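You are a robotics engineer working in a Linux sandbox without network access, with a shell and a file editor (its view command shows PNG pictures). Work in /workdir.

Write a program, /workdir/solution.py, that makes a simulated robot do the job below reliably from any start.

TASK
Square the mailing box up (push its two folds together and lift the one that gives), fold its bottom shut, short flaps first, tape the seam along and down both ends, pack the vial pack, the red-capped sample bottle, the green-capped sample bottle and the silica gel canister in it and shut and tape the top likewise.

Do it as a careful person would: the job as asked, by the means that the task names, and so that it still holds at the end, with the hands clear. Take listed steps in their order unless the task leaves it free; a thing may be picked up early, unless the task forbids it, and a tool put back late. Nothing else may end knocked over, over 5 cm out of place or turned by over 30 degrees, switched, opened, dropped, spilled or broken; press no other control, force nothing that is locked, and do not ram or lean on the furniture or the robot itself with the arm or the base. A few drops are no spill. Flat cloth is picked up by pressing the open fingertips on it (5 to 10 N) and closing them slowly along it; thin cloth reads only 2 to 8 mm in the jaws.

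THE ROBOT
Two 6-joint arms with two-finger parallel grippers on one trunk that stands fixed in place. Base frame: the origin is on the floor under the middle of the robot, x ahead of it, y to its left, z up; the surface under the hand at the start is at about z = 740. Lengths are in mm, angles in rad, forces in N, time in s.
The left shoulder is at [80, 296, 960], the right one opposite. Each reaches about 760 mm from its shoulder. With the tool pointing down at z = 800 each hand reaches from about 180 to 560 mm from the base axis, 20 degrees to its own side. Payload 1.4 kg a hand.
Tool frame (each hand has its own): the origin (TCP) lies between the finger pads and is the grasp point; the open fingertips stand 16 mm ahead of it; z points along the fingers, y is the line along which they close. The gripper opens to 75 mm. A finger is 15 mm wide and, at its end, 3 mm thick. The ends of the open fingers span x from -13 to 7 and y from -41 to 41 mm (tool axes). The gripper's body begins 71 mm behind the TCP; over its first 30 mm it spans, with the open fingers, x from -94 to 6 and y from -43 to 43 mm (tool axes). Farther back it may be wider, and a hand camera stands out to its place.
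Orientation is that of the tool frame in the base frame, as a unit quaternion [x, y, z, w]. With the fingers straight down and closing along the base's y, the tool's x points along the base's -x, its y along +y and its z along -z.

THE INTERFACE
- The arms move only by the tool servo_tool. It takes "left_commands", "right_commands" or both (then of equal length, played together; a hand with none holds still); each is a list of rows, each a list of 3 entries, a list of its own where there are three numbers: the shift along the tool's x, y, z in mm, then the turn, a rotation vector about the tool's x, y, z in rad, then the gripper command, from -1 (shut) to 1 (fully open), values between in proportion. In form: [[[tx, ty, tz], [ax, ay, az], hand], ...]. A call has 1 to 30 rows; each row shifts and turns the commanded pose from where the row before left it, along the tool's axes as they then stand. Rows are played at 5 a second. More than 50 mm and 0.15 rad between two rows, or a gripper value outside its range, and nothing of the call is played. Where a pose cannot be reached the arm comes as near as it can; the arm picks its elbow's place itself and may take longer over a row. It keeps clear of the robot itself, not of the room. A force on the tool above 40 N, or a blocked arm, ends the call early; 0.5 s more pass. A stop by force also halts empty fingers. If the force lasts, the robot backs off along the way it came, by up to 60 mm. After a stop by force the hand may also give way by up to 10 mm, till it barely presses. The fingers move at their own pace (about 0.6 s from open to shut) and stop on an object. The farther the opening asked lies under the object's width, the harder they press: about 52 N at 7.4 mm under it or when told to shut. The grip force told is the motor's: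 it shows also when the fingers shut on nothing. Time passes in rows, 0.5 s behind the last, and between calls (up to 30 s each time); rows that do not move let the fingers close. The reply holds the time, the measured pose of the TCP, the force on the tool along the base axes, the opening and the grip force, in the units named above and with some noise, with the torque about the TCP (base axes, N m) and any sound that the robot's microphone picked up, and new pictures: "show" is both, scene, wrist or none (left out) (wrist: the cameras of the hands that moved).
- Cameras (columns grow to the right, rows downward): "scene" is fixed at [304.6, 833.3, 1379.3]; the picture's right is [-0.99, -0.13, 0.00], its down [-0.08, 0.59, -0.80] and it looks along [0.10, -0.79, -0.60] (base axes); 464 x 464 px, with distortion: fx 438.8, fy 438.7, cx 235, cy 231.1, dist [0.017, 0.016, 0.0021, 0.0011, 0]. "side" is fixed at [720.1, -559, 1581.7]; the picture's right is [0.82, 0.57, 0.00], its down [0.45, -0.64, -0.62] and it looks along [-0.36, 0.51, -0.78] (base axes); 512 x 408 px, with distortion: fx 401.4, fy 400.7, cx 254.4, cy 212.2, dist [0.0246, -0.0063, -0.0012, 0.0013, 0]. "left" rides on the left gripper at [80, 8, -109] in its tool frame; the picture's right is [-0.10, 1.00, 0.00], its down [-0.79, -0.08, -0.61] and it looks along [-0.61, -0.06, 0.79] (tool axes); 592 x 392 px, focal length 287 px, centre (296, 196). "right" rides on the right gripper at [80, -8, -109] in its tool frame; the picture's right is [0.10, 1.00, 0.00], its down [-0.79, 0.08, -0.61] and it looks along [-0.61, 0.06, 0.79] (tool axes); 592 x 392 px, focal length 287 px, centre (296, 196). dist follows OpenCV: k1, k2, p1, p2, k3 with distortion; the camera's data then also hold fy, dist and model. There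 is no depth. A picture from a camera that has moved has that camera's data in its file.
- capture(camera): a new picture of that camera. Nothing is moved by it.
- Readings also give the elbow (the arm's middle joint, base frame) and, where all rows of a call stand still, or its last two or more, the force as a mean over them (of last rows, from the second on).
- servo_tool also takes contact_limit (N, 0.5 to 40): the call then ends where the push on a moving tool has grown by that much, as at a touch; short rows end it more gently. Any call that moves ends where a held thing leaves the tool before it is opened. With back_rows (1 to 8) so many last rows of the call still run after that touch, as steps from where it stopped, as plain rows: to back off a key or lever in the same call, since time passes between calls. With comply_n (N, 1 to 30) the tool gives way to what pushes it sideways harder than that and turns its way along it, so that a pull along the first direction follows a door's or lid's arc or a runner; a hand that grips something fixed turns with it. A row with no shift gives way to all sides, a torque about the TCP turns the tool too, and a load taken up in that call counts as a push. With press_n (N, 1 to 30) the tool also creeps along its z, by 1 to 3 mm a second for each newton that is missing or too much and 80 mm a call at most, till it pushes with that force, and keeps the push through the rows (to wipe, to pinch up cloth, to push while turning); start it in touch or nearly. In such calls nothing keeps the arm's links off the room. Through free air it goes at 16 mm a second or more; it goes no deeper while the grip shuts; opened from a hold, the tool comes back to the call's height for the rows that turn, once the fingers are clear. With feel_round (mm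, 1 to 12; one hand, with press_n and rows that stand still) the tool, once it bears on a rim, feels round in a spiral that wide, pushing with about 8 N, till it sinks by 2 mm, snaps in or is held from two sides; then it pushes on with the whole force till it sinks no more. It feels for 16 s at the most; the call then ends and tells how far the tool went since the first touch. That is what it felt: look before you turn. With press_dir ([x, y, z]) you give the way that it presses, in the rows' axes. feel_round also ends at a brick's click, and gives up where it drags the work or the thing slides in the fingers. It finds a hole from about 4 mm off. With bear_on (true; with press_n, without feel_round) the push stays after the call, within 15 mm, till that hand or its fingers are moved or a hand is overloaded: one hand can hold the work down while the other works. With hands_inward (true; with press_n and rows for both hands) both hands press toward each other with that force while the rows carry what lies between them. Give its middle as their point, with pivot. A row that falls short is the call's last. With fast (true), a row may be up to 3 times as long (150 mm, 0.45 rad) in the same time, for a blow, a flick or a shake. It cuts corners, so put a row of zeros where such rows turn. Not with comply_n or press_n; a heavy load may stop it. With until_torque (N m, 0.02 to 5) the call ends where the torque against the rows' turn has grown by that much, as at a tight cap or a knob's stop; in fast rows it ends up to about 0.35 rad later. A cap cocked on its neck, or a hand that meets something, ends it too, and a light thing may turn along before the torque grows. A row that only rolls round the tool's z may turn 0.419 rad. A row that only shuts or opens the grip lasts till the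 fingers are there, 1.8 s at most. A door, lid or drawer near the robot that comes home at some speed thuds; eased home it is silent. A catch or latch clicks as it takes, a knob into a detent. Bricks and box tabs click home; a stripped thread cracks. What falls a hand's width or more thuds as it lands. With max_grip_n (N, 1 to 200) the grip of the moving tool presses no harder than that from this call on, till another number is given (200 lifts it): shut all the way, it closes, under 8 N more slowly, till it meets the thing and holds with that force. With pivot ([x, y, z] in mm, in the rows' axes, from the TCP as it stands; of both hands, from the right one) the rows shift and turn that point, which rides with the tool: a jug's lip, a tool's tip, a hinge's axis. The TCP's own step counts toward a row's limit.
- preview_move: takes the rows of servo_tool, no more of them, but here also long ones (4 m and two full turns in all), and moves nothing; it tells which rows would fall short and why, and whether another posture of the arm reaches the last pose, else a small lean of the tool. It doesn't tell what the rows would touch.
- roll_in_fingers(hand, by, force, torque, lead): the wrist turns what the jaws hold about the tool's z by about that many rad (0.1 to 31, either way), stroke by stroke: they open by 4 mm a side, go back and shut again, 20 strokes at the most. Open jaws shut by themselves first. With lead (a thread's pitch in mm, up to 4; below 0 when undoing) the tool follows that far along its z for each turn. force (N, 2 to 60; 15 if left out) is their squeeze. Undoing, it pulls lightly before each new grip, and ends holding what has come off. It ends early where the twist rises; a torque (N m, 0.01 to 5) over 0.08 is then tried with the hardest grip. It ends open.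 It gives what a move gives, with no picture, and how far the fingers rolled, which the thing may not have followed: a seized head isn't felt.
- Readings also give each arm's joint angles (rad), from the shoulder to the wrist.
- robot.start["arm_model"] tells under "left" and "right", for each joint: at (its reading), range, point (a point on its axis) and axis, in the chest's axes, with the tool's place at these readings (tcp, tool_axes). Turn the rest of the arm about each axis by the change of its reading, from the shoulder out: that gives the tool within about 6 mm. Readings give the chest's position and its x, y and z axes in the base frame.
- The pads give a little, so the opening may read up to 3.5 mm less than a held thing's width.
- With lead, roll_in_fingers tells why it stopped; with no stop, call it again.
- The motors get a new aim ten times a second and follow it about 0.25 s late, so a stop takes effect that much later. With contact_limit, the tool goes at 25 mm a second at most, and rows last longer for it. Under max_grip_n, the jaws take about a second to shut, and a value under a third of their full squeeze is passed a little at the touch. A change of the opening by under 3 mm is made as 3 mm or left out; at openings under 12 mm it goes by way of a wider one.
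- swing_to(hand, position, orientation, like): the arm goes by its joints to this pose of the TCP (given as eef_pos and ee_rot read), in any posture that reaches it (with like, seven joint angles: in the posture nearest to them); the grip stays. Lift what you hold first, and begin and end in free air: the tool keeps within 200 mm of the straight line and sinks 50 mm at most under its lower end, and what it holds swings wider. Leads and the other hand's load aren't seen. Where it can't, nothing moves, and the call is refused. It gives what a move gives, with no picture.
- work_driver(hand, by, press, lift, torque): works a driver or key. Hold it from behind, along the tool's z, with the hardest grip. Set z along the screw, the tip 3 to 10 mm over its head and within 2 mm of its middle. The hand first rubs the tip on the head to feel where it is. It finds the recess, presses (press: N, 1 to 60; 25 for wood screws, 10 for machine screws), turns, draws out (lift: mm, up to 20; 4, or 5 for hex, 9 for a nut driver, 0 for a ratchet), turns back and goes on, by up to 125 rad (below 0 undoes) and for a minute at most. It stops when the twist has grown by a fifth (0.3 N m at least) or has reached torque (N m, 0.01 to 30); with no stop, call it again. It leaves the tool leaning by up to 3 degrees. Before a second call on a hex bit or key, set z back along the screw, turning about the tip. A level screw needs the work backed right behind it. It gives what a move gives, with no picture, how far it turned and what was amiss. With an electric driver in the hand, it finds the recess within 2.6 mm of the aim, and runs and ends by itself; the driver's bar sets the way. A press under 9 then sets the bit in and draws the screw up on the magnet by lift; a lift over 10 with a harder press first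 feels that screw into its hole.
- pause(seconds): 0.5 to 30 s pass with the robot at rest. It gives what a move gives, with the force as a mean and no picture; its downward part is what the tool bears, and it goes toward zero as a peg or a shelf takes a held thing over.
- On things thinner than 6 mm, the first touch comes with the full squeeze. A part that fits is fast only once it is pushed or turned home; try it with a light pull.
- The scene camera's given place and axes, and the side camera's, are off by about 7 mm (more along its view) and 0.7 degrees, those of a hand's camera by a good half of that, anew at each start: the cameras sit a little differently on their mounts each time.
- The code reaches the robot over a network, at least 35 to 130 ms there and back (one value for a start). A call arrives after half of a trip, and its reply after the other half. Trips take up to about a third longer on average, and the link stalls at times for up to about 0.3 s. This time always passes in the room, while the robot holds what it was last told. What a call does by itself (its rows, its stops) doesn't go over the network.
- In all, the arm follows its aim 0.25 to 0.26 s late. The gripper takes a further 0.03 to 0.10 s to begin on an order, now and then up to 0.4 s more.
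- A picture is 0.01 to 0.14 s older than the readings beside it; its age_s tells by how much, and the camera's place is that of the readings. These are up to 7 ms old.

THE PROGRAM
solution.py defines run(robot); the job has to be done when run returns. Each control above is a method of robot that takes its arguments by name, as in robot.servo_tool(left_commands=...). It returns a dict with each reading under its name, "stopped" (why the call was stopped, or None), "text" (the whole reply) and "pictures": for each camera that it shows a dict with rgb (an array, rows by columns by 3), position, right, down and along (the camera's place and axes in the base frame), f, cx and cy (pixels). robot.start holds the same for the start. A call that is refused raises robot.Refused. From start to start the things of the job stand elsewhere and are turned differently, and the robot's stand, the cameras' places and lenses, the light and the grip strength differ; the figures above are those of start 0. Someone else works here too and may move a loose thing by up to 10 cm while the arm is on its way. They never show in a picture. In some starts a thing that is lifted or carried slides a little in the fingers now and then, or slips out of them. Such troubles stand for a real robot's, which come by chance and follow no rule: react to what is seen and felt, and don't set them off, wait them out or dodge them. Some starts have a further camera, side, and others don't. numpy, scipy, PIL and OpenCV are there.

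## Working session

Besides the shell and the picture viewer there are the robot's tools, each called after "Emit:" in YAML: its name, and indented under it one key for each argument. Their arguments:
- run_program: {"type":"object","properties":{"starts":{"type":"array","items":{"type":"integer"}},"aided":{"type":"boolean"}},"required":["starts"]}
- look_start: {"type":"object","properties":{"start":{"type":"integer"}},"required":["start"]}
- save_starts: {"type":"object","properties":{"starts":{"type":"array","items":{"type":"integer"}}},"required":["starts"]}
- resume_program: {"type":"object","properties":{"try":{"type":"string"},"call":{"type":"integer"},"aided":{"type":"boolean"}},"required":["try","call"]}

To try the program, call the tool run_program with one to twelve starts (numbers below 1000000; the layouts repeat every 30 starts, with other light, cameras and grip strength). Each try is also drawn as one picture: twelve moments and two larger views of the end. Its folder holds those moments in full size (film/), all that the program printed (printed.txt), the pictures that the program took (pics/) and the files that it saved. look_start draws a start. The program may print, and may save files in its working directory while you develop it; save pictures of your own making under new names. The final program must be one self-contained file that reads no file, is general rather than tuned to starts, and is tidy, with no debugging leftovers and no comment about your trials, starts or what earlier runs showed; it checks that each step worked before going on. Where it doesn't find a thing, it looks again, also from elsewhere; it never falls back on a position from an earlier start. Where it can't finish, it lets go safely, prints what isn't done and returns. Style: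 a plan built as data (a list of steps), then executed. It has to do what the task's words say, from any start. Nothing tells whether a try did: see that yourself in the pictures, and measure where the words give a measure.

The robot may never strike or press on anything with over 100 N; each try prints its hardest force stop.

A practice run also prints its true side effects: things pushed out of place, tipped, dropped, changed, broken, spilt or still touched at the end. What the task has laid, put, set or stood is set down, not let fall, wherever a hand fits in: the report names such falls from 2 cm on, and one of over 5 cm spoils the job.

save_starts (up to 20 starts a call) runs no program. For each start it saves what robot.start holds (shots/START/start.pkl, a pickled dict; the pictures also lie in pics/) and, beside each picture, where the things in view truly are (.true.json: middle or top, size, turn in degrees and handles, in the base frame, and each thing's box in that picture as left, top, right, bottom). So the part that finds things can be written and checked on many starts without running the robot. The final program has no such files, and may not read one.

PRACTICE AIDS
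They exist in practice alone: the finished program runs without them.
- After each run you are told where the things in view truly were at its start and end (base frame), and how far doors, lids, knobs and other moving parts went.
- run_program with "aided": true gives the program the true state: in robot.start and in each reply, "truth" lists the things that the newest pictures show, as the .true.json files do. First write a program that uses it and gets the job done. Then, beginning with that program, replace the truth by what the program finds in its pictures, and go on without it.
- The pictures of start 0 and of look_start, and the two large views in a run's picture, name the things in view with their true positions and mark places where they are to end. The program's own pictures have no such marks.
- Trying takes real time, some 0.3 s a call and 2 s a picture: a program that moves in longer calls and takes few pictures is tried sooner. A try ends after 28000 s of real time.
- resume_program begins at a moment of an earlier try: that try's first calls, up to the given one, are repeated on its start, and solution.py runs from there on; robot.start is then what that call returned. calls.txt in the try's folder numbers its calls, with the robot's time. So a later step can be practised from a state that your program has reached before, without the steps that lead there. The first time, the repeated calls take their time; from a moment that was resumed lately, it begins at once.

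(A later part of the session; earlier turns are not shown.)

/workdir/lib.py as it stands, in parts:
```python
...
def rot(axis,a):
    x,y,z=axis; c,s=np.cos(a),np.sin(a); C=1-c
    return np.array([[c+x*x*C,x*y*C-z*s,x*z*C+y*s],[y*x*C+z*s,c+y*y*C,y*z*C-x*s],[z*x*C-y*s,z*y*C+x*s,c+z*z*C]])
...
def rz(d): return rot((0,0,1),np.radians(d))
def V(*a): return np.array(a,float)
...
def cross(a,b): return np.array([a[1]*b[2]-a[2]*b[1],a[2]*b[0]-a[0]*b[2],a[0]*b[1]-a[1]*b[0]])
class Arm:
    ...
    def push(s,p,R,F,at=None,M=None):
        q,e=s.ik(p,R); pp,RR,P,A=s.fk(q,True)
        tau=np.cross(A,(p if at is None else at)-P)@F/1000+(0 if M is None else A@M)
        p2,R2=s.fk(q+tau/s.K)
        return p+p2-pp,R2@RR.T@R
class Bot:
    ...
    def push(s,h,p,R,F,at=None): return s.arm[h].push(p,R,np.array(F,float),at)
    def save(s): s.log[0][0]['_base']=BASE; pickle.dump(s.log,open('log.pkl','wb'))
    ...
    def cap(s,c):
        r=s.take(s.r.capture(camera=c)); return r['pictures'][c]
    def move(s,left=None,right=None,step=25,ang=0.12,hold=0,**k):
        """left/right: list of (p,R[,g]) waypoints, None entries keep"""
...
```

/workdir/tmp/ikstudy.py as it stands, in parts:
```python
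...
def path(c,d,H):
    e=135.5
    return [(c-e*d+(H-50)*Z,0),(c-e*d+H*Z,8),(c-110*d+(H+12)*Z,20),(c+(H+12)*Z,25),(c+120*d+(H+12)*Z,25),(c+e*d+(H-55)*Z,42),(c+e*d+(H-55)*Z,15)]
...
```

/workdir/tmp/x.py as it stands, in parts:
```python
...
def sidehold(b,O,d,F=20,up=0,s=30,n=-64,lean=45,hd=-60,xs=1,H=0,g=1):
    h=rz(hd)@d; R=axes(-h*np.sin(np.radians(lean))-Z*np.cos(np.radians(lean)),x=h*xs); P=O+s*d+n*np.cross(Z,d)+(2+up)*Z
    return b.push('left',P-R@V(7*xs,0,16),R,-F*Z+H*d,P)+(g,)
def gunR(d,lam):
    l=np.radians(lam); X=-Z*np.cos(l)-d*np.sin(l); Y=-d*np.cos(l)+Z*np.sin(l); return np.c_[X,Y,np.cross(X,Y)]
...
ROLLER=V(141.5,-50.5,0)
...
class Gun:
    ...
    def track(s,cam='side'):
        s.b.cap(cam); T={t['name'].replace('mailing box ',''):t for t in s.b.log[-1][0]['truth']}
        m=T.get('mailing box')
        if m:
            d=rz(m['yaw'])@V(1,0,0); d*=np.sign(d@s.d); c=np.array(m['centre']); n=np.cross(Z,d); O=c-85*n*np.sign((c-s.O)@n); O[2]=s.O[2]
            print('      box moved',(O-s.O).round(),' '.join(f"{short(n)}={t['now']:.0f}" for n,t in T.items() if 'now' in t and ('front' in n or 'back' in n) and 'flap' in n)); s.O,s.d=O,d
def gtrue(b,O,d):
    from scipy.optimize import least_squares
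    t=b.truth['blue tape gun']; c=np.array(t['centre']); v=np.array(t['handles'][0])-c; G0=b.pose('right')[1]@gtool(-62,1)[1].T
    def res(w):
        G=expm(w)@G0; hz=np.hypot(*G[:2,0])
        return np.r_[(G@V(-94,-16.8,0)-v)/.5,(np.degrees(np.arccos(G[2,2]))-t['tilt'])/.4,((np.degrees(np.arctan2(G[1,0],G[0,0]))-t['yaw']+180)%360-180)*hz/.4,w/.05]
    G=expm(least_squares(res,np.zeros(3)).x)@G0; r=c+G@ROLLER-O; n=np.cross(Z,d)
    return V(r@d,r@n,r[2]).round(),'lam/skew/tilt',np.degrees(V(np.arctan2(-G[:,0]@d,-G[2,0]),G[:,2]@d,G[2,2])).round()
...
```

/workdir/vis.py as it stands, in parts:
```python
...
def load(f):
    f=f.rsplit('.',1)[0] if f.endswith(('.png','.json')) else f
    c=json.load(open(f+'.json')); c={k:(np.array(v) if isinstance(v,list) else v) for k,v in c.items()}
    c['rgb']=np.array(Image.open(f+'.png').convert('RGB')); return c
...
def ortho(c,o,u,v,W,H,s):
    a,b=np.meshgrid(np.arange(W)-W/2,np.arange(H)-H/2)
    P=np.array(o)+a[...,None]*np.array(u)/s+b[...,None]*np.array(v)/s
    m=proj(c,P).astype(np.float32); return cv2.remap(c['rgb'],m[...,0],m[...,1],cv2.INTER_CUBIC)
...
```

View /workdir/tmp/m.png

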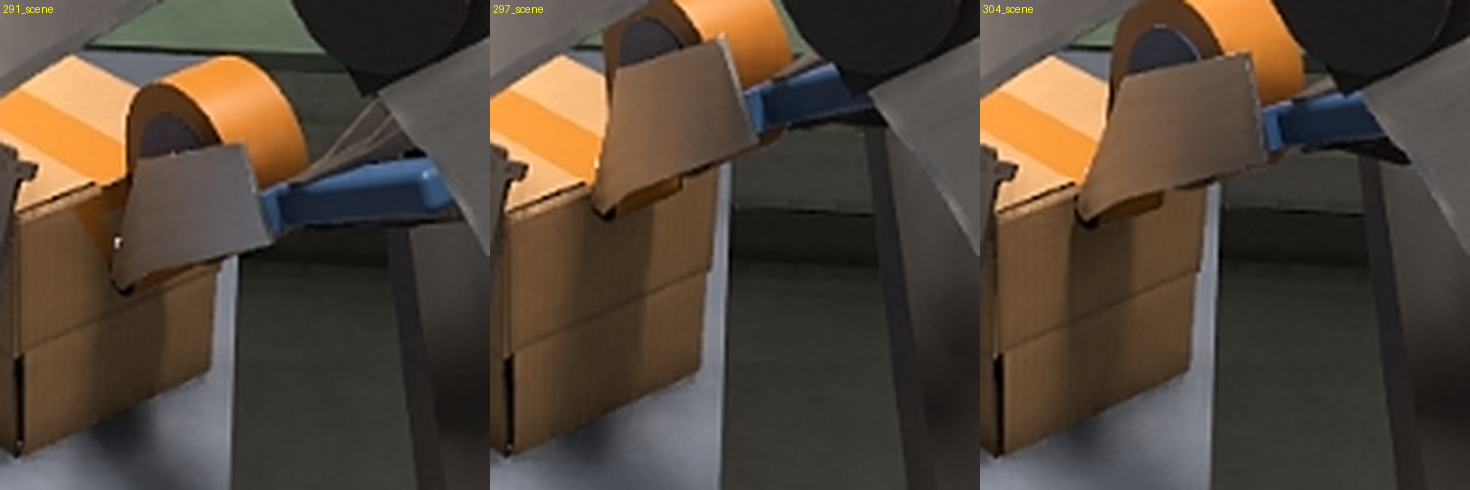

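```bash
cd /workdir; cat >> exp/gun.py <<'E'
class Gun(Gun):
    ds=0; dt=0; skew=0; tilt=0
    def at(s,x,z,lam,Fd=0,Fz=0,n=0):
        r=s.O+x*s.d+z*Z+n*np.cross(Z,s.d); G=rz(-s.ds)@rot(s.d,np.radians(s.dt))@gunR(s.d,lam); com=r+G@(V(20,-5,-5)-ROLLER)
        return s.b.arm['right'].push(r+G@(s.t-ROLLER),G@s.T,Fd*s.d-Fz*Z+s.W*Z,r,np.cross(com-r,s.W*Z)/1000)
    def go(s,*a,**k):
        h=super().go(*a,**k); t=gtrue(s.b,s.O,s.d)[2]; s.ds-=.5*(t[1]-s.skew); s.dt-=.5*(t[2]-s.tilt); return h
E
cat > exp/e22.py <<'E'
def main(b):
    O=V(430.5,-109,927); d=rz(136)@V(1,0,0); g=Gun(b,O,d); b.cap('side'); g.track()
    g.dn=-14; g.dl=0; g.ds=-7; g.skew=-3; g.dt=-3
    for z in (5,5,-15,-30,-45,-60,-70): g.go(134,z,50,-3,0)
    g.track(); b.cap('scene')
    for lam in (38,28,18,10): 
        h=g.go(134,-70,lam,-3,0)
        if 'snap' in h: break
    b.cap('scene')
    g.go(160,-70,15,0,0); g.go(200,-40,15,0,0); g.track(); b.cap('scene')
E
cat exp/fold2.py exp/gun.py exp/e22.py > tmp/x.py; ./mk tmp/x.py 43 224
```

```text
/workdir/runs/043_start0 None 224 370.6 s capture
```

Emit:
resume_program:
  try: "043_start0"
  call: 224
  aided: true

```text
start 0: the program ran to its end; ended at 396 s after 20 calls; force stops 0; side effects: post gun is still touched; post carton back bottom is still touched; picture: runs/047_start0/film.png
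truly, at the start (base frame, mm): mailing box middle [427.0, 32.0, 742.0], turned -87.0 degrees; vial pack middle [358.0, 258.0, 759.0], turned -87.0 degrees; mailing box inside top [383.0, 30.0, 828.0], turned -87.0 degrees; red-capped sample bottle middle [301.0, -331.0, 775.0], turned -74.0 degrees; green-capped sample bottle middle [554.0, 244.0, 775.0], turned 61.0 degrees; silica gel canister middle [598.0, 375.0, 761.0], turned -93.0 degrees; mailing box back bottom flap middle [341.0, -142.0, 752.0], turned to 0.0 degrees (shut 90.0, open 0.0); mailing box right bottom flap middle [347.0, -177.0, 745.0], turned to -0.0 degrees (shut 90.0, open 0.0); mailing box back wall middle [435.0, -138.0, 752.0], turned to 178.0 degrees (shut 90.0, open 0.0); mailing box right wall middle [437.0, -173.0, 745.0], turned to 2.0 degrees (shut 90.0, open 0.0); mailing box front bottom flap middle [333.0, 28.0, 742.0], turned to 0.0 degrees (shut 90.0, open 0.0); mailing box left bottom flap middle [336.0, 63.0, 749.0], turned to 0.0 degrees (shut 90.0, open 0.0); mailing box left wall middle [426.0, 67.0, 749.0], turned to 2.0 degrees (shut 90.0, open 0.0); mailing box back top flap middle [529.0, -133.0, 752.0], turned to 0.0 degrees (shut 90.0, open 0.0); mailing box right top flap middle [527.0, -169.0, 745.0], turned to -0.0 degrees (shut 90.0, open 0.0); mailing box front top flap middle [521.0, 36.0, 742.0], turned to 0.0 degrees (shut 90.0, open 0.0)
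truly, at the end (base frame, mm): mailing box middle [372.0, -169.0, 877.0], turned -44.0 degrees; vial pack middle [358.0, 258.0, 759.0], turned -87.0 degrees; mailing box inside top [433.0, -107.0, 921.0], turned -44.0 degrees; red-capped sample bottle middle [301.0, -331.0, 775.0], turned -74.0 degrees; green-capped sample bottle middle [554.0, 245.0, 775.0], turned 62.0 degrees; silica gel canister middle [598.0, 375.0, 761.0], turned -93.0 degrees; mailing box left bottom flap middle [378.0, -55.0, 919.0], turned to 96.2 degrees (shut 90.0, open 0.0); blue tape gun middle [294.0, 20.0, 1038.0], turned -72.0 degrees; mailing box back bottom flap middle [468.0, -80.0, 927.0], turned to 90.4 degrees (shut 90.0, open 0.0); mailing box left wall middle [348.0, -24.0, 876.0], turned to 87.9 degrees (shut 90.0, open 0.0); mailing box back wall middle [498.0, -49.0, 876.0], turned to 92.1 degrees (shut 90.0, open 0.0); mailing box front bottom flap middle [403.0, -138.0, 927.0], turned to 90.2 degrees (shut 90.0, open 0.0); mailing box left top flap middle [348.0, -25.0, 786.0], turned to 1.0 degrees (shut 90.0, open 0.0); mailing box right bottom flap middle [493.0, -164.0, 913.0], turned to 103.1 degrees (shut 90.0, open 0.0); mailing box back top flap middle [497.0, -50.0, 783.0], turned to 1.9 degrees (shut 90.0, open 0.0); mailing box right wall middle [522.0, -194.0, 877.0], turned to 87.9 degrees (shut 90.0, open 0.0)
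truly, parts that move: mailing box back bottom flap turns from 90 (shut) to 0 (open) degrees: 0 at the start, 0 to 90.6 on the way, 90.4 at the end; mailing box right bottom flap turns from 90 (shut) to 0 (open) degrees: -0 at the start, -0 to 103.1 on the way, 103.1 at the end; mailing box back wall turns from 90 (shut) to 0 (open) degrees: 178 at the start, 92.1 to 178 on the way, 92.1 at the end; mailing box right wall turns from 90 (shut) to 0 (open) degrees: 2 at the start, 2 to 87.9 on the way, 87.9 at the end; mailing box front bottom flap turns from 90 (shut) to 0 (open) degrees: 0 at the start, 0 to 90.3 on the way, 90.2 at the end; mailing box left bottom flap turns from 90 (shut) to 0 (open) degrees: 0 at the start, 0 to 96.2 on the way, 96.2 at the end; mailing box left wall turns from 90 (shut) to 0 (open) degrees: 2 at the start, 2 to 87.9 on the way, 87.9 at the end; mailing box back top flap turns from 90 (shut) to 0 (open) degrees: 0 at the start, 0 to 2 on the way, 1.9 at the end
      box moved [-0.  0.  0.] bbf=91 fbf=90 btf=1
(134, 5, 50, -3, 0) -> [133. -10.  16.] [129.   5.   5.] [48. -1.  1.] F [-1.  4. -3.]
(134, 5, 50, -3, 0) -> [131. -12.  19.] [126.   3.   7.] [49. -2. -0.] F [-1.  2. -3.]
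(134, -15, 50, -3, 0) -> [137. -22.   8.] [133.  -7.  -4.] [49. -3. -2.] F [-2.  3. -1.]
(134, -30, 50, -3, 0) -> [136. -24.   8.] [131.  -9.  -3.] [50. -3. -3.] F [-3.  1.  1.]
(134, -45, 50, -3, 0) -> [137. -25.   7.] [132.  -9.  -5.] [51. -2. -3.] F [-3.  1.  4.]
(134, -60, 50, -3, 0) -> [139. -28.   5.] [131.  -8.  -4.] [52. -3. -3.] F [-4.  2.  5.]
(134, -70, 50, -3, 0) -> [140. -30.   4.] [133.  -8.  -5.] [52. -3. -2.] F [-4.  2.  5.]
      box moved [1. 1. 0.] bbf=90 fbf=90 btf=2
(134, -70, 38, -3, 0) -> [138. -39.   9.] [133.  -8.  -3.] [37. -1. -1.] F [-3.  1.  5.]
(134, -70, 28, -3, 0) -> [135. -45.  13.] [133.  -9.  -1.] [26. -2.  0.] F [-3.  2.  3.]
(134, -70, 18, -3, 0) -> [133. -45.  14.] [131.  -7.   1.] [17. -3.  1.] F [-3.  2.  3.]
(134, -70, 10, -3, 0) -> [133. -44.  14.] [132.  -6.   3.] [10. -4.  1.] F [-2.  2.  3.] rip
(160, -70, 15, 0, 0) -> [174.   0. -42.] [166.  39. -49.] [13. -4. 11.] F [ 1. -0.  1.] rip
(200, -40, 15, 0, 0) -> [213. -15. -27.] [202.  25. -37.] [14. -4.  8.] F [-0. -1. -4.]
      box moved [0. 0. 0.] bbf=90 fbf=90 btf=2
```

```bash
cd /workdir; ./pic 47 scene 3 3.5 230,110,370,250 1:
```

```text
3
```

View /workdir/tmp/m.png

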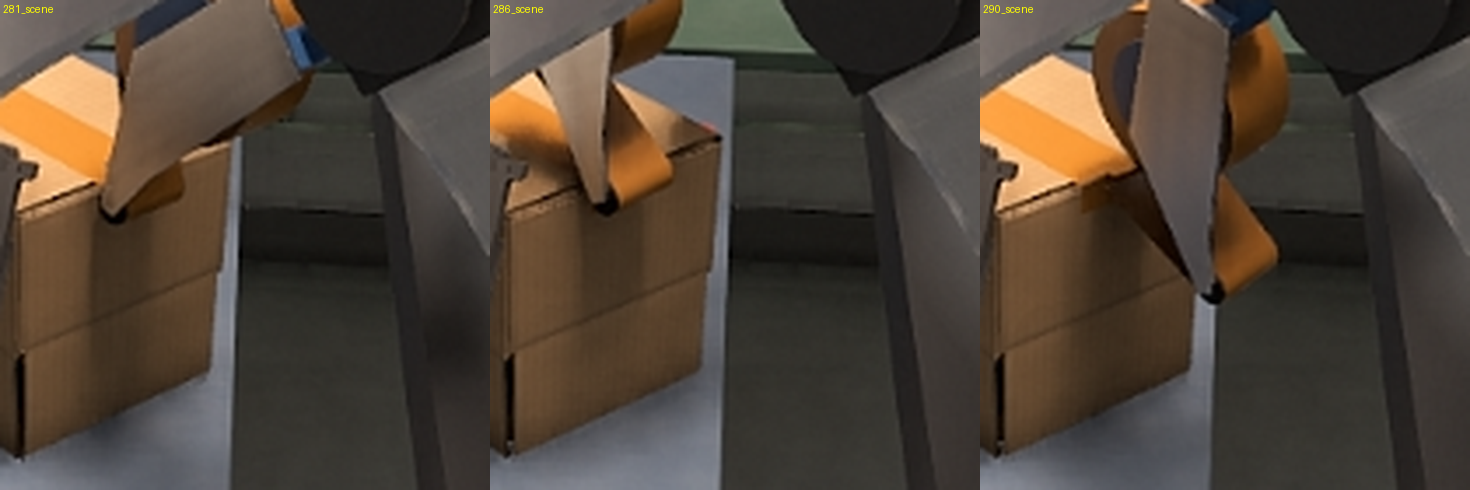

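```bash
cd /workdir; cat > exp/e22.py <<'E'
def main(b):
    O=V(430.5,-109,927); d=rz(136)@V(1,0,0); g=Gun(b,O,d); b.cap('side'); g.track()
    g.dn=-14; g.dl=0; g.ds=-4; g.skew=0; g.dt=-3
    g.go(134,5,65,-3,0)
    for z in (5,-15,-30,-45,-60): g.go(134,z,80,-3,0)
    g.track(); b.cap('scene')
    for lam in (70,60,50,40,30,20): 
        h=g.go(134,-60,lam,-3,0)
        if 'snap' in h: break
    b.cap('scene')
    g.go(160,-70,15,0,0); g.go(200,-40,15,0,0); g.track(); b.cap('scene')
E
cat exp/fold2.py exp/gun.py exp/e22.py > tmp/x.py; ./mk tmp/x.py 43 224
```

```text
/workdir/runs/043_start0 None 224 370.6 s capture
```

Emit:
resume_program:
  try: "043_start0"
  call: 224
  aided: true

```text
start 0: the program ran to its end; ended at 399 s after 20 calls; force stops 0; side effects: post gun is still touched; post carton back bottom is still touched; picture: runs/048_start0/film.png
truly, at the start (base frame, mm): mailing box middle [427.0, 32.0, 742.0], turned -87.0 degrees; vial pack middle [358.0, 258.0, 759.0], turned -87.0 degrees; mailing box inside top [383.0, 30.0, 828.0], turned -87.0 degrees; red-capped sample bottle middle [301.0, -331.0, 775.0], turned -74.0 degrees; green-capped sample bottle middle [554.0, 244.0, 775.0], turned 61.0 degrees; silica gel canister middle [598.0, 375.0, 761.0], turned -93.0 degrees; mailing box back bottom flap middle [341.0, -142.0, 752.0], turned to 0.0 degrees (shut 90.0, open 0.0); mailing box right bottom flap middle [347.0, -177.0, 745.0], turned to -0.0 degrees (shut 90.0, open 0.0); mailing box back wall middle [435.0, -138.0, 752.0], turned to 178.0 degrees (shut 90.0, open 0.0); mailing box right wall middle [437.0, -173.0, 745.0], turned to 2.0 degrees (shut 90.0, open 0.0); mailing box front bottom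 flap middle [333.0, 28.0, 742.0], turned to 0.0 degrees (shut 90.0, open 0.0); mailing box left bottom flap middle [336.0, 63.0, 749.0], turned to 0.0 degrees (shut 90.0, open 0.0); mailing box left wall middle [426.0, 67.0, 749.0], turned to 2.0 degrees (shut 90.0, open 0.0); mailing box back top flap middle [529.0, -133.0, 752.0], turned to 0.0 degrees (shut 90.0, open 0.0); mailing box right top flap middle [527.0, -169.0, 745.0], turned to -0.0 degrees (shut 90.0, open 0.0); mailing box front top flap middle [521.0, 36.0, 742.0], turned to 0.0 degrees (shut 90.0, open 0.0)
truly, at the end (base frame, mm): mailing box middle [371.0, -170.0, 877.0], turned -44.0 degrees; vial pack middle [358.0, 258.0, 759.0], turned -87.0 degrees; mailing box inside top [432.0, -108.0, 921.0], turned -44.0 degrees; red-capped sample bottle middle [301.0, -331.0, 775.0], turned -74.0 degrees; green-capped sample bottle middle [554.0, 245.0, 775.0], turned 62.0 degrees; silica gel canister middle [598.0, 375.0, 761.0], turned -93.0 degrees; mailing box left bottom flap middle [376.0, -56.0, 919.0], turned to 96.2 degrees (shut 90.0, open 0.0); blue tape gun middle [293.0, 26.0, 1035.0], turned -49.0 degrees; mailing box back bottom flap middle [467.0, -81.0, 927.0], turned to 90.4 degrees (shut 90.0, open 0.0); mailing box left wall middle [347.0, -25.0, 876.0], turned to 87.9 degrees (shut 90.0, open 0.0); mailing box back wall middle [497.0, -50.0, 876.0], turned to 92.1 degrees (shut 90.0, open 0.0); mailing box front bottom flap middle [402.0, -139.0, 927.0], turned to 90.2 degrees (shut 90.0, open 0.0); mailing box left top flap middle [347.0, -26.0, 786.0], turned to 1.0 degrees (shut 90.0, open 0.0); mailing box right bottom flap middle [492.0, -165.0, 913.0], turned to 103.1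 degrees (shut 90.0, open 0.0); mailing box back top flap middle [496.0, -51.0, 783.0], turned to 0.8 degrees (shut 90.0, open 0.0); mailing box right wall middle [521.0, -195.0, 877.0], turned to 87.9 degrees (shut 90.0, open 0.0)
truly, parts that move: mailing box back bottom flap turns from 90 (shut) to 0 (open) degrees: 0 at the start, 0 to 90.6 on the way, 90.4 at the end; mailing box right bottom flap turns from 90 (shut) to 0 (open) degrees: -0 at the start, -0 to 103.1 on the way, 103.1 at the end; mailing box back wall turns from 90 (shut) to 0 (open) degrees: 178 at the start, 92.1 to 178 on the way, 92.1 at the end; mailing box right wall turns from 90 (shut) to 0 (open) degrees: 2 at the start, 2 to 87.9 on the way, 87.9 at the end; mailing box front bottom flap turns from 90 (shut) to 0 (open) degrees: 0 at the start, 0 to 90.3 on the way, 90.2 at the end; mailing box left bottom flap turns from 90 (shut) to 0 (open) degrees: 0 at the start, 0 to 96.2 on the way, 96.2 at the end; mailing box left wall turns from 90 (shut) to 0 (open) degrees: 2 at the start, 2 to 87.9 on the way, 87.9 at the end; mailing box back top flap turns from 90 (shut) to 0 (open) degrees: 0 at the start, 0 to 0.8 on the way, 0.8 at the end
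      box moved [-0.  0.  0.] bbf=91 fbf=90 btf=1
(134, 5, 65, -3, 0) -> [130.  -5.  18.] [127.  10.   8.] [64.  2.  1.] F [ 0.  0. -2.]
(134, 5, 80, -3, 0) -> [131.  -9.  16.] [128.   5.   5.] [79.  2. -0.] F [ 0.  0. -4.]
(134, -15, 80, -3, 0) -> [136. -14.  -5.] [132.  -2. -14.] [79.  0. -0.] F [-2.  2. -3.]
FIT right [0.2 2.1] end [0.2 2.1]
(134, -30, 80, -3, 0) -> [137. -11. -21.] [132.   1. -30.] [79.  1.  1.] F [-1.  2. -3.]
FIT right [0.4 4.5] end [0.4 4.5]
(134, -45, 80, -3, 0) -> [138.  -9. -37.] [132.   3. -45.] [79.  0.  3.] F [ 0.  1. -4.]
FIT right [0.8 8.1] end [0.8 8.1]
(134, -60, 80, -3, 0) -> [139.  -6. -55.] [133.   7. -63.] [79.  0.  5.] F [ 1.  1. -3.]
      box moved [0. 0. 0.] bbf=90 fbf=90 btf=1
FIT right [0.7 7. ] end [0.7 7. ]
(134, -60, 70, -3, 0) -> [138.  -9. -56.] [132.   5. -65.] [71.  0.  3.] F [-0.  2. -5.]
FIT right [0.5 4.6] end [0.5 4.6]
(134, -60, 60, -3, 0) -> [138. -17. -54.] [133.  -3. -65.] [60.  0. -1.] F [-1.  2. -4.]
(134, -60, 50, -3, 0) -> [137. -28. -54.] [133. -11. -67.] [50.  0. -4.] F [-2.  2. -4.]
(134, -60, 40, -3, 0) -> [137. -29. -49.] [134. -13. -63.] [40. -0. -3.] F [-2.  3. -4.]
(134, -60, 30, -3, 0) -> [143. -32. -39.] [140. -18. -53.] [29. -2. -4.] F [-3.  3. -4.] snap
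(160, -70, 15, 0, 0) -> [180. -25. -50.] [175. -10. -63.] [14. -3. -1.] F [-2.  1. -4.]
(200, -40, 15, 0, 0) -> [213. -14. -28.] [206.   1. -42.] [14.  1.  1.] F [ 0. -1. -4.]
      box moved [0. 0. 0.] bbf=90 fbf=90 btf=1
```

```bash
cd /workdir; ./pic 48 scene 3 2.5 230,90,430,270 1:
```

```text
3
```

View /workdir/tmp/m.png

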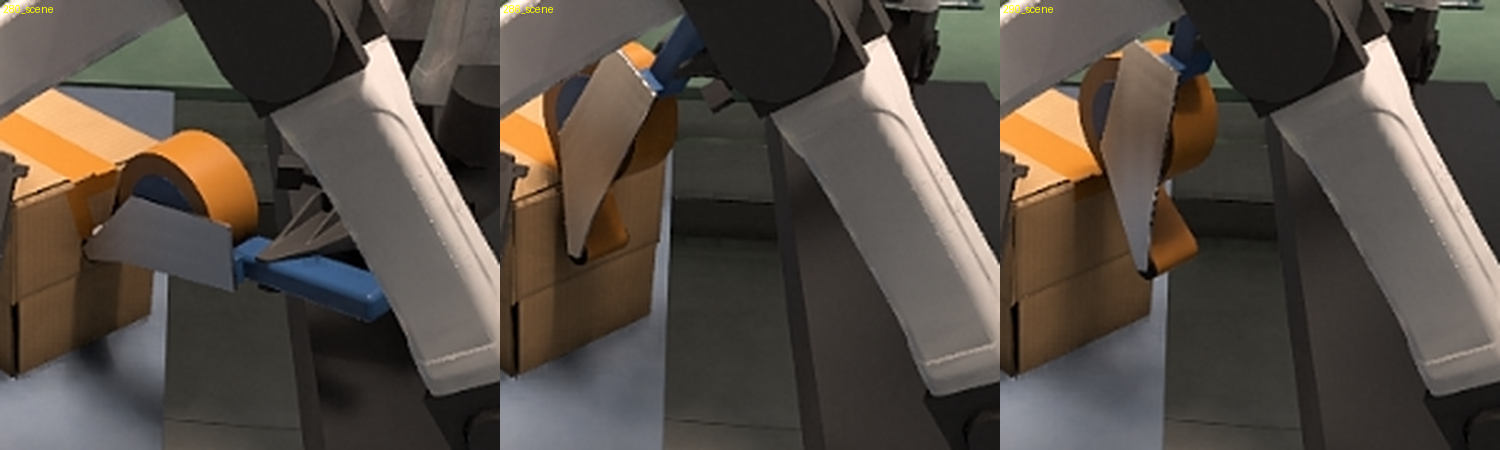

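```bash
cd /workdir; cat > exp/e22.py <<'E'
def main(b):
    O=V(430.5,-109,927); d=rz(136)@V(1,0,0); g=Gun(b,O,d); b.cap('side'); g.track()
    g.dn=-14; g.dl=0; g.ds=-4; g.skew=0; g.dt=-3
    b.move(left=sidehold(b,g.O,g.d,15,0,60,-70,60,-60,-1,3,-1),step=10)
    g.go(134,5,65,-3,0)
    for z in (5,-15,-30): g.go(134,z,76,-6,0)
    for z in (-45,-60): g.go(134,z,62,-6,0)
    g.track(); b.cap('scene')
    for lam in (50,40,34,28,20): 
        h=g.go(134,-60,lam,-4,0)
        if 'snap' in h: break
    g.go(170,-60,25,0,0); g.go(200,40,15,0,0); g.track(); b.cap('scene')
E
cat exp/fold2.py exp/gun.py exp/e22.py > tmp/x.py; ./mk tmp/x.py 43 224
```

```text
/workdir/runs/043_start0 None 224 370.6 s capture
```

Emit:
resume_program:
  try: "043_start0"
  call: 224
  aided: true

```text
start 0: the program ran to its end; ended at 400 s after 20 calls; force stops 0; side effects: post gun is still touched; post carton back bottom is still touched; picture: runs/049_start0/film.png
truly, at the start (base frame, mm): mailing box middle [427.0, 32.0, 742.0], turned -87.0 degrees; vial pack middle [358.0, 258.0, 759.0], turned -87.0 degrees; mailing box inside top [383.0, 30.0, 828.0], turned -87.0 degrees; red-capped sample bottle middle [301.0, -331.0, 775.0], turned -74.0 degrees; green-capped sample bottle middle [554.0, 244.0, 775.0], turned 61.0 degrees; silica gel canister middle [598.0, 375.0, 761.0], turned -93.0 degrees; mailing box back bottom flap middle [341.0, -142.0, 752.0], turned to 0.0 degrees (shut 90.0, open 0.0); mailing box right bottom flap middle [347.0, -177.0, 745.0], turned to -0.0 degrees (shut 90.0, open 0.0); mailing box back wall middle [435.0, -138.0, 752.0], turned to 178.0 degrees (shut 90.0, open 0.0); mailing box right wall middle [437.0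, -173.0, 745.0], turned to 2.0 degrees (shut 90.0, open 0.0); mailing box front bottom flap middle [333.0, 28.0, 742.0], turned to 0.0 degrees (shut 90.0, open 0.0); mailing box left bottom flap middle [336.0, 63.0, 749.0], turned to 0.0 degrees (shut 90.0, open 0.0); mailing box left wall middle [426.0, 67.0, 749.0], turned to 2.0 degrees (shut 90.0, open 0.0); mailing box back top flap middle [529.0, -133.0, 752.0], turned to 0.0 degrees (shut 90.0, open 0.0); mailing box right top flap middle [527.0, -169.0, 745.0], turned to -0.0 degrees (shut 90.0, open 0.0); mailing box front top flap middle [521.0, 36.0, 742.0], turned to 0.0 degrees (shut 90.0, open 0.0)
truly, at the end (base frame, mm): mailing box middle [369.0, -172.0, 877.0], turned -44.0 degrees; vial pack middle [358.0, 258.0, 759.0], turned -87.0 degrees; mailing box inside top [430.0, -110.0, 921.0], turned -44.0 degrees; red-capped sample bottle middle [301.0, -331.0, 775.0], turned -74.0 degrees; green-capped sample bottle middle [554.0, 245.0, 775.0], turned 62.0 degrees; silica gel canister middle [598.0, 375.0, 761.0], turned -93.0 degrees; blue tape gun middle [305.0, 16.0, 1118.0], turned -76.0 degrees; mailing box left bottom flap middle [374.0, -58.0, 919.0], turned to 96.2 degrees (shut 90.0, open 0.0); mailing box back bottom flap middle [464.0, -83.0, 927.0], turned to 90.5 degrees (shut 90.0, open 0.0); mailing box left wall middle [345.0, -27.0, 876.0], turned to 87.9 degrees (shut 90.0, open 0.0); mailing box back wall middle [494.0, -52.0, 876.0], turned to 92.1 degrees (shut 90.0, open 0.0); mailing box front bottom flap middle [399.0, -141.0, 927.0], turned to 90.4 degrees (shut 90.0, open 0.0); mailing box left top flap middle [345.0, -28.0, 786.0], turned to 1.0 degrees (shut 90.0,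 open 0.0); mailing box back top flap middle [495.0, -51.0, 783.0], turned to -1.1 degrees (shut 90.0, open 0.0); mailing box right bottom flap middle [490.0, -167.0, 913.0], turned to 103.1 degrees (shut 90.0, open 0.0); mailing box right wall middle [519.0, -197.0, 877.0], turned to 87.9 degrees (shut 90.0, open 0.0)
truly, parts that move: mailing box back bottom flap turns from 90 (shut) to 0 (open) degrees: 0 at the start, 0 to 90.6 on the way, 90.5 at the end; mailing box right bottom flap turns from 90 (shut) to 0 (open) degrees: -0 at the start, -0 to 103.1 on the way, 103.1 at the end; mailing box back wall turns from 90 (shut) to 0 (open) degrees: 178 at the start, 92.1 to 178 on the way, 92.1 at the end; mailing box right wall turns from 90 (shut) to 0 (open) degrees: 2 at the start, 2 to 87.9 on the way, 87.9 at the end; mailing box front bottom flap turns from 90 (shut) to 0 (open) degrees: 0 at the start, 0 to 90.4 on the way, 90.4 at the end; mailing box left bottom flap turns from 90 (shut) to 0 (open) degrees: 0 at the start, 0 to 96.2 on the way, 96.2 at the end; mailing box left wall turns from 90 (shut) to 0 (open) degrees: 2 at the start, 2 to 87.9 on the way, 87.9 at the end; mailing box back top flap turns from 90 (shut) to 0 (open) degrees: 0 at the start, -1.1 to 1.3 on the way, -1.1 at the end
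      box moved [-0.  0.  0.] bbf=91 fbf=90 btf=1
(134, 5, 65, -3, 0) -> [131.  -5.  16.] [126.  10.   7.] [64.  2.  1.] F [-1. -0. -2.]
(134, 5, 76, -6, 0) -> [106.  10.  22.] [103.  22.  15.] [79.  7.  1.] F [-0.  0. -2.]
(134, -15, 76, -6, 0) -> [99. -1. 22.] [96. 14. 13.] [79.  5. -1.] F [-0.  1.  1.]
(134, -30, 76, -6, 0) -> [ 93. -11.  22.] [88.  3. 15.] [81.  3. -1.] F [-0. -0.  2.] rip
(134, -45, 62, -6, 0) -> [ 79. -31.  23.] [ 73. -16.  14.] [66.  1. -3.] F [0. 2. 3.] rip
(134, -60, 62, -6, 0) -> [ 78. -31.  22.] [ 74. -17.  13.] [65. -0. -3.] F [-1.  1.  4.]
      box moved [1. 0. 0.] bbf=90 fbf=90 btf=1
(134, -60, 50, -4, 0) -> [ 87. -48.  26.] [ 78. -33.  15.] [49. -2. -6.] F [-1. -2.  2.]
(134, -60, 40, -4, 0) -> [ 91. -47.  25.] [ 84. -31.  14.] [38. -2. -4.] F [-0.  0.  2.]
(134, -60, 34, -4, 0) -> [ 96. -37.  25.] [ 90. -22.  14.] [32. -2. -3.] F [-0.  0.  3.]
(134, -60, 28, -4, 0) -> [ 98. -33.  24.] [ 91. -18.  13.] [27. -1. -2.] F [1. 3. 3.]
(134, -60, 20, -4, 0) -> [ 95. -30.  24.] [ 91. -16.  13.] [19. -1. -2.] F [1. 1. 2.]
(170, -60, 25, 0, 0) -> [184.  33. -46.] [174.  51. -54.] [18. -5. 13.] F [ 0.  0. -3.] rip
(200, 40, 15, 0, 0) -> [208.   0.  55.] [203.  18.  43.] [10. -6.  7.] F [-1. -1. -5.]
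      box moved [-3. -2.  0.] bbf=90 fbf=90 btf=-1
```

```bash
cd /workdir; ./pic 49 scene 3 2.5 230,90,430,270 1:
```

```text
2
```

View /workdir/tmp/m.png

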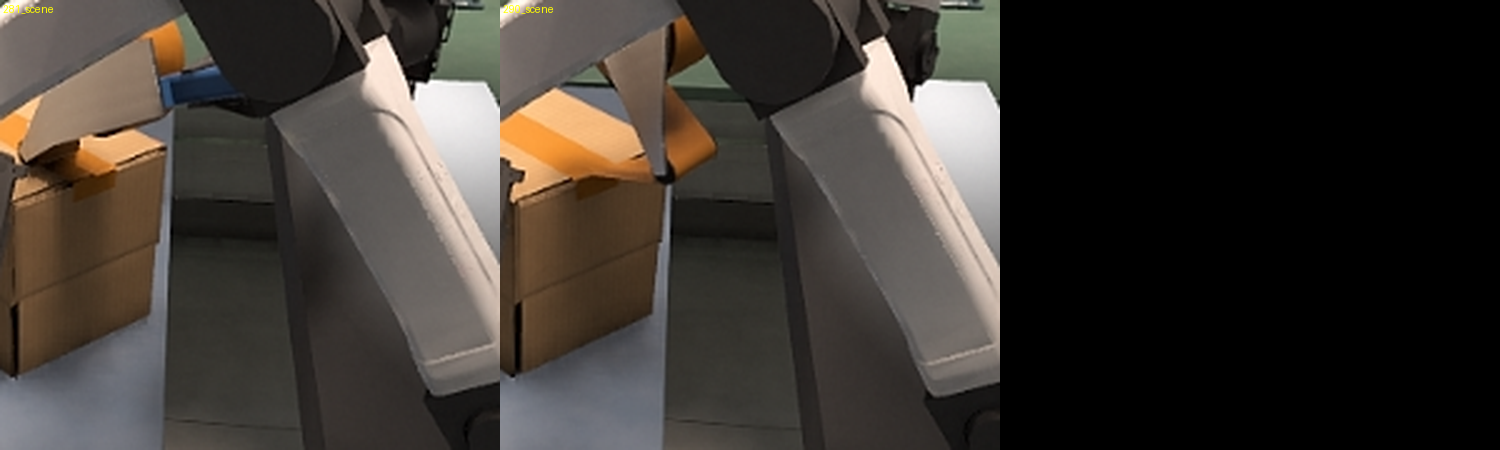

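```bash
cd /workdir; cat > exp/e22.py <<'E'
def main(b):
    O=V(430.5,-109,927); d=rz(136)@V(1,0,0); g=Gun(b,O,d); b.cap('side'); g.track()
    g.dn=-14; g.dl=0; g.ds=-4; g.skew=0; g.dt=-3
    b.move(left=sidehold(b,g.O,g.d,15,0,60,-70,60,-60,-1,3,-1),step=10)
    g.go(134,0,65,-2,0); g.go(134,-5,74,-2,0); g.go(134,-12,74,-3,0)
    for z in (-12,-25,-35): g.go(134,z,74,-6,0)
    for z in (-48,-60): g.go(134,z,62,-6,0)
    g.track(); b.cap('scene')
    for lam in (50,40,34,28,20): 
        h=g.go(134,-60,lam,-4,0)
        if 'snap' in h: break
    g.go(170,-60,25,0,0); g.go(200,40,15,0,0); g.track(); b.cap('scene')
E
cat exp/fold2.py exp/gun.py exp/e22.py > tmp/x.py; ./mk tmp/x.py 43 224
```

```text
/workdir/runs/043_start0 None 224 370.6 s capture
```

Emit:
resume_program:
  try: "043_start0"
  call: 224
  aided: true

```text
start 0: the program ran to its end; ended at 397 s after 19 calls; force stops 0; side effects: post gun is still touched; post carton back bottom is still touched; picture: runs/050_start0/film.png
truly, at the start (base frame, mm): mailing box middle [427.0, 32.0, 742.0], turned -87.0 degrees; vial pack middle [358.0, 258.0, 759.0], turned -87.0 degrees; mailing box inside top [383.0, 30.0, 828.0], turned -87.0 degrees; red-capped sample bottle middle [301.0, -331.0, 775.0], turned -74.0 degrees; green-capped sample bottle middle [554.0, 244.0, 775.0], turned 61.0 degrees; silica gel canister middle [598.0, 375.0, 761.0], turned -93.0 degrees; mailing box back bottom flap middle [341.0, -142.0, 752.0], turned to 0.0 degrees (shut 90.0, open 0.0); mailing box right bottom flap middle [347.0, -177.0, 745.0], turned to -0.0 degrees (shut 90.0, open 0.0); mailing box back wall middle [435.0, -138.0, 752.0], turned to 178.0 degrees (shut 90.0,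 open 0.0); mailing box right wall middle [437.0, -173.0, 745.0], turned to 2.0 degrees (shut 90.0, open 0.0); mailing box front bottom flap middle [333.0, 28.0, 742.0], turned to 0.0 degrees (shut 90.0, open 0.0); mailing box left bottom flap middle [336.0, 63.0, 749.0], turned to 0.0 degrees (shut 90.0, open 0.0); mailing box left wall middle [426.0, 67.0, 749.0], turned to 2.0 degrees (shut 90.0, open 0.0); mailing box back top flap middle [529.0, -133.0, 752.0], turned to 0.0 degrees (shut 90.0, open 0.0); mailing box right top flap middle [527.0, -169.0, 745.0], turned to -0.0 degrees (shut 90.0, open 0.0); mailing box front top flap middle [521.0, 36.0, 742.0], turned to 0.0 degrees (shut 90.0, open 0.0)
truly, at the end (base frame, mm): mailing box middle [389.0, -173.0, 877.0], turned -39.0 degrees; vial pack middle [358.0, 258.0, 759.0], turned -87.0 degrees; mailing box inside top [444.0, -106.0, 921.0], turned -39.0 degrees; red-capped sample bottle middle [301.0, -331.0, 775.0], turned -74.0 degrees; green-capped sample bottle middle [554.0, 245.0, 775.0], turned 62.0 degrees; silica gel canister middle [598.0, 375.0, 761.0], turned -93.0 degrees; mailing box left bottom flap middle [384.0, -58.0, 919.0], turned to 96.2 degrees (shut 90.0, open 0.0); blue tape gun middle [304.0, 27.0, 1113.0], turned -44.0 degrees; mailing box back bottom flap middle [476.0, -76.0, 927.0], turned to 90.4 degrees (shut 90.0, open 0.0); mailing box left wall middle [352.0, -30.0, 876.0], turned to 87.9 degrees (shut 90.0, open 0.0); mailing box back wall middle [503.0, -42.0, 876.0], turned to 92.1 degrees (shut 90.0, open 0.0); mailing box front bottom flap middle [416.0, -139.0, 927.0], turned to 90.2 degrees (shut 90.0, open 0.0); mailing box left top flap middle [352.0, -31.0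, 786.0], turned to 1.0 degrees (shut 90.0, open 0.0); mailing box right bottom flap middle [509.0, -157.0, 913.0], turned to 103.1 degrees (shut 90.0, open 0.0); mailing box back top flap middle [503.0, -43.0, 783.0], turned to 1.1 degrees (shut 90.0, open 0.0); mailing box right wall middle [540.0, -185.0, 877.0], turned to 87.9 degrees (shut 90.0, open 0.0)
truly, parts that move: mailing box back bottom flap turns from 90 (shut) to 0 (open) degrees: 0 at the start, 0 to 90.6 on the way, 90.4 at the end; mailing box right bottom flap turns from 90 (shut) to 0 (open) degrees: -0 at the start, -0 to 103.1 on the way, 103.1 at the end; mailing box back wall turns from 90 (shut) to 0 (open) degrees: 178 at the start, 92.1 to 178 on the way, 92.1 at the end; mailing box right wall turns from 90 (shut) to 0 (open) degrees: 2 at the start, 2 to 87.9 on the way, 87.9 at the end; mailing box front bottom flap turns from 90 (shut) to 0 (open) degrees: 0 at the start, 0 to 90.3 on the way, 90.2 at the end; mailing box left bottom flap turns from 90 (shut) to 0 (open) degrees: 0 at the start, 0 to 96.2 on the way, 96.2 at the end; mailing box left wall turns from 90 (shut) to 0 (open) degrees: 2 at the start, 2 to 87.9 on the way, 87.9 at the end; mailing box back top flap turns from 90 (shut) to 0 (open) degrees: 0 at the start, 0 to 1.1 on the way, 1.1 at the end
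      box moved [-0.  0.  0.] bbf=91 fbf=90 btf=1
(134, 0, 65, -2, 0) -> [138.  -7.   9.] [132.   7.  -1.] [63.  2.  1.] F [ 1.  4. -4.]
(134, -5, 74, -2, 0) -> [137. -11.   2.] [132.   4.  -8.] [73.  1. -0.] F [-1.  1. -3.]
(134, -12, 74, -3, 0) -> [136. -12.  -5.] [132.   3. -14.] [73.  1. -0.] F [-0.  1. -3.]
(134, -12, 74, -6, 0) -> [132. -10.  -6.] [129.   1. -16.] [74.  1. -0.] F [-2.  1. -4.]
(134, -25, 74, -6, 0) -> [132. -11. -17.] [129.   1. -27.] [74.  1.  0.] F [-1.  3. -2.] rip
(134, -35, 74, -6, 0) -> [132. -12. -27.] [129.   1. -37.] [74.  1.  0.] F [-2.  2. -3.]
(134, -48, 62, -6, 0) -> [131. -18. -35.] [128.  -3. -45.] [63.  0. -0.] F [-4.  5. -4.] rip
(134, -60, 62, -6, 0) -> [131. -17. -43.] [128.  -3. -54.] [63. -0.  0.] F [-3.  3. -2.]
      box moved [8. 0. 0.] bbf=90 fbf=90 btf=1
(134, -60, 50, -4, 0) -> [135. -23. -48.] [131.  -6. -60.] [49. -0. -0.] F [-3.  3. -4.]
(134, -60, 40, -4, 0) -> [134. -25. -47.] [133.  -8. -62.] [39. -1. -0.] F [-1.  3. -4.] snap
(170, -60, 25, 0, 0) -> [183. -24. -52.] [180.  -7. -66.] [22. -3.  1.] F [ 0.  0. -6.]
(200, 40, 15, 0, 0) -> [207. -25.  50.] [205.  -8.  37.] [14. -2.  1.] F [ 0. -0. -5.]
      box moved [5. 2. 0.] bbf=90 fbf=90 btf=1
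```

```bash
cd /workdir; ./pic 50 scene 3 2.5 230,90,430,270 1:
```

```text
2
```

View /workdir/tmp/m.png

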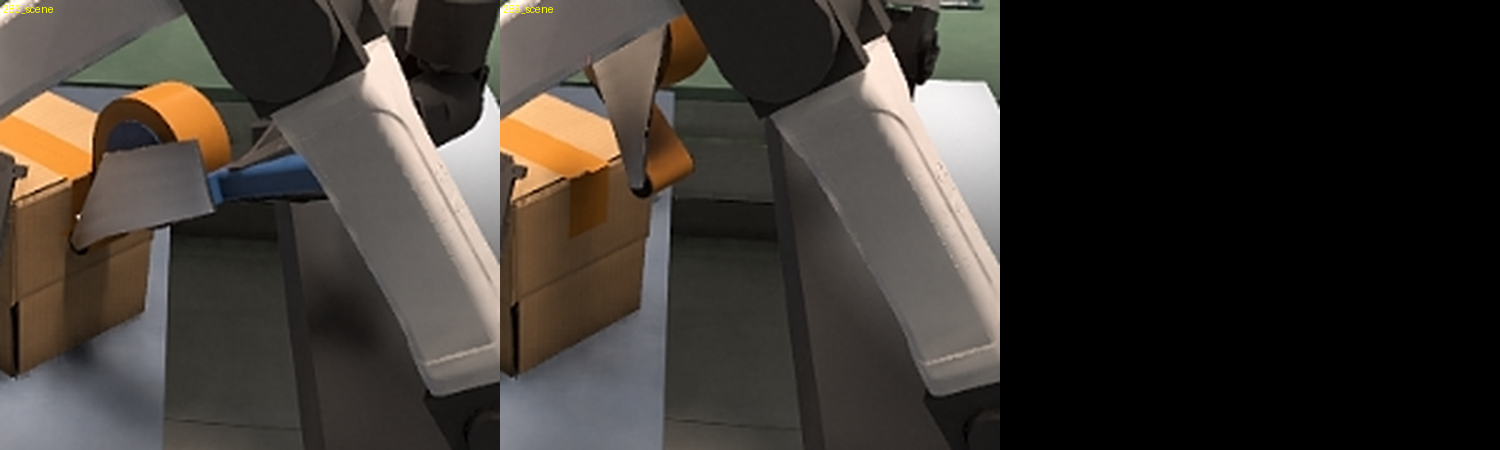

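```bash
cd /workdir
cat > tmp/t.py <<'E'
import sys; sys.path.insert(0,'/workdir')
from vis import *
import glob,os
ims=[]
for s in range(30):
    fs=glob.glob(f'/workdir/shots/{s}/pics/*_scene.png')+glob.glob(f'/workdir/shots/{s}/pics/*_side.png')
    W,H,sc=330,250,.24; acc=np.zeros((H,W,3),np.uint8)
    for f in fs:
        c=load(f); o=ortho(c,(480,-50,740),(0,-1,0),(-1,0,0),W,H,sc); m=o.sum(2)>0; acc[m]=o[m]
    px=lambda x,y:(int(W/2-(y+50)*sc),int(H/2-(x-480)*sc))
    d=np.array([-.743,.669]); n=np.array([-.669,-.743]); O=np.array([435,-110])
    cv2.polylines(acc,[np.array([px(*(O+a*123*d+b*88*n)) for a,b in((1,1),(1,-1),(-1,-1),(-1,1))])],True,(0,255,0),1)
    for y in(300,-300): cv2.circle(acc,px(60,y),4,(255,0,255),-1)
    cv2.putText(acc,str(s),(3,14),0,.5,(255,255,0),2); ims.append(acc)
Image.fromarray(np.vstack([np.hstack(ims[i:i+6]) for i in range(0,30,6)])).save('/workdir/tmp/m.png')
E
python3 tmp/t.py; ls shots/0 shots/0/pics
```

```text
shots/0:
pics
start.pkl

shots/0/pics:
000_left.json
000_left.png
000_left.true.json
000_right.json
000_right.png
000_right.true.json
000_scene.json
000_scene.png
000_scene.true.json
000_side.json
000_side.png
000_side.true.json
```

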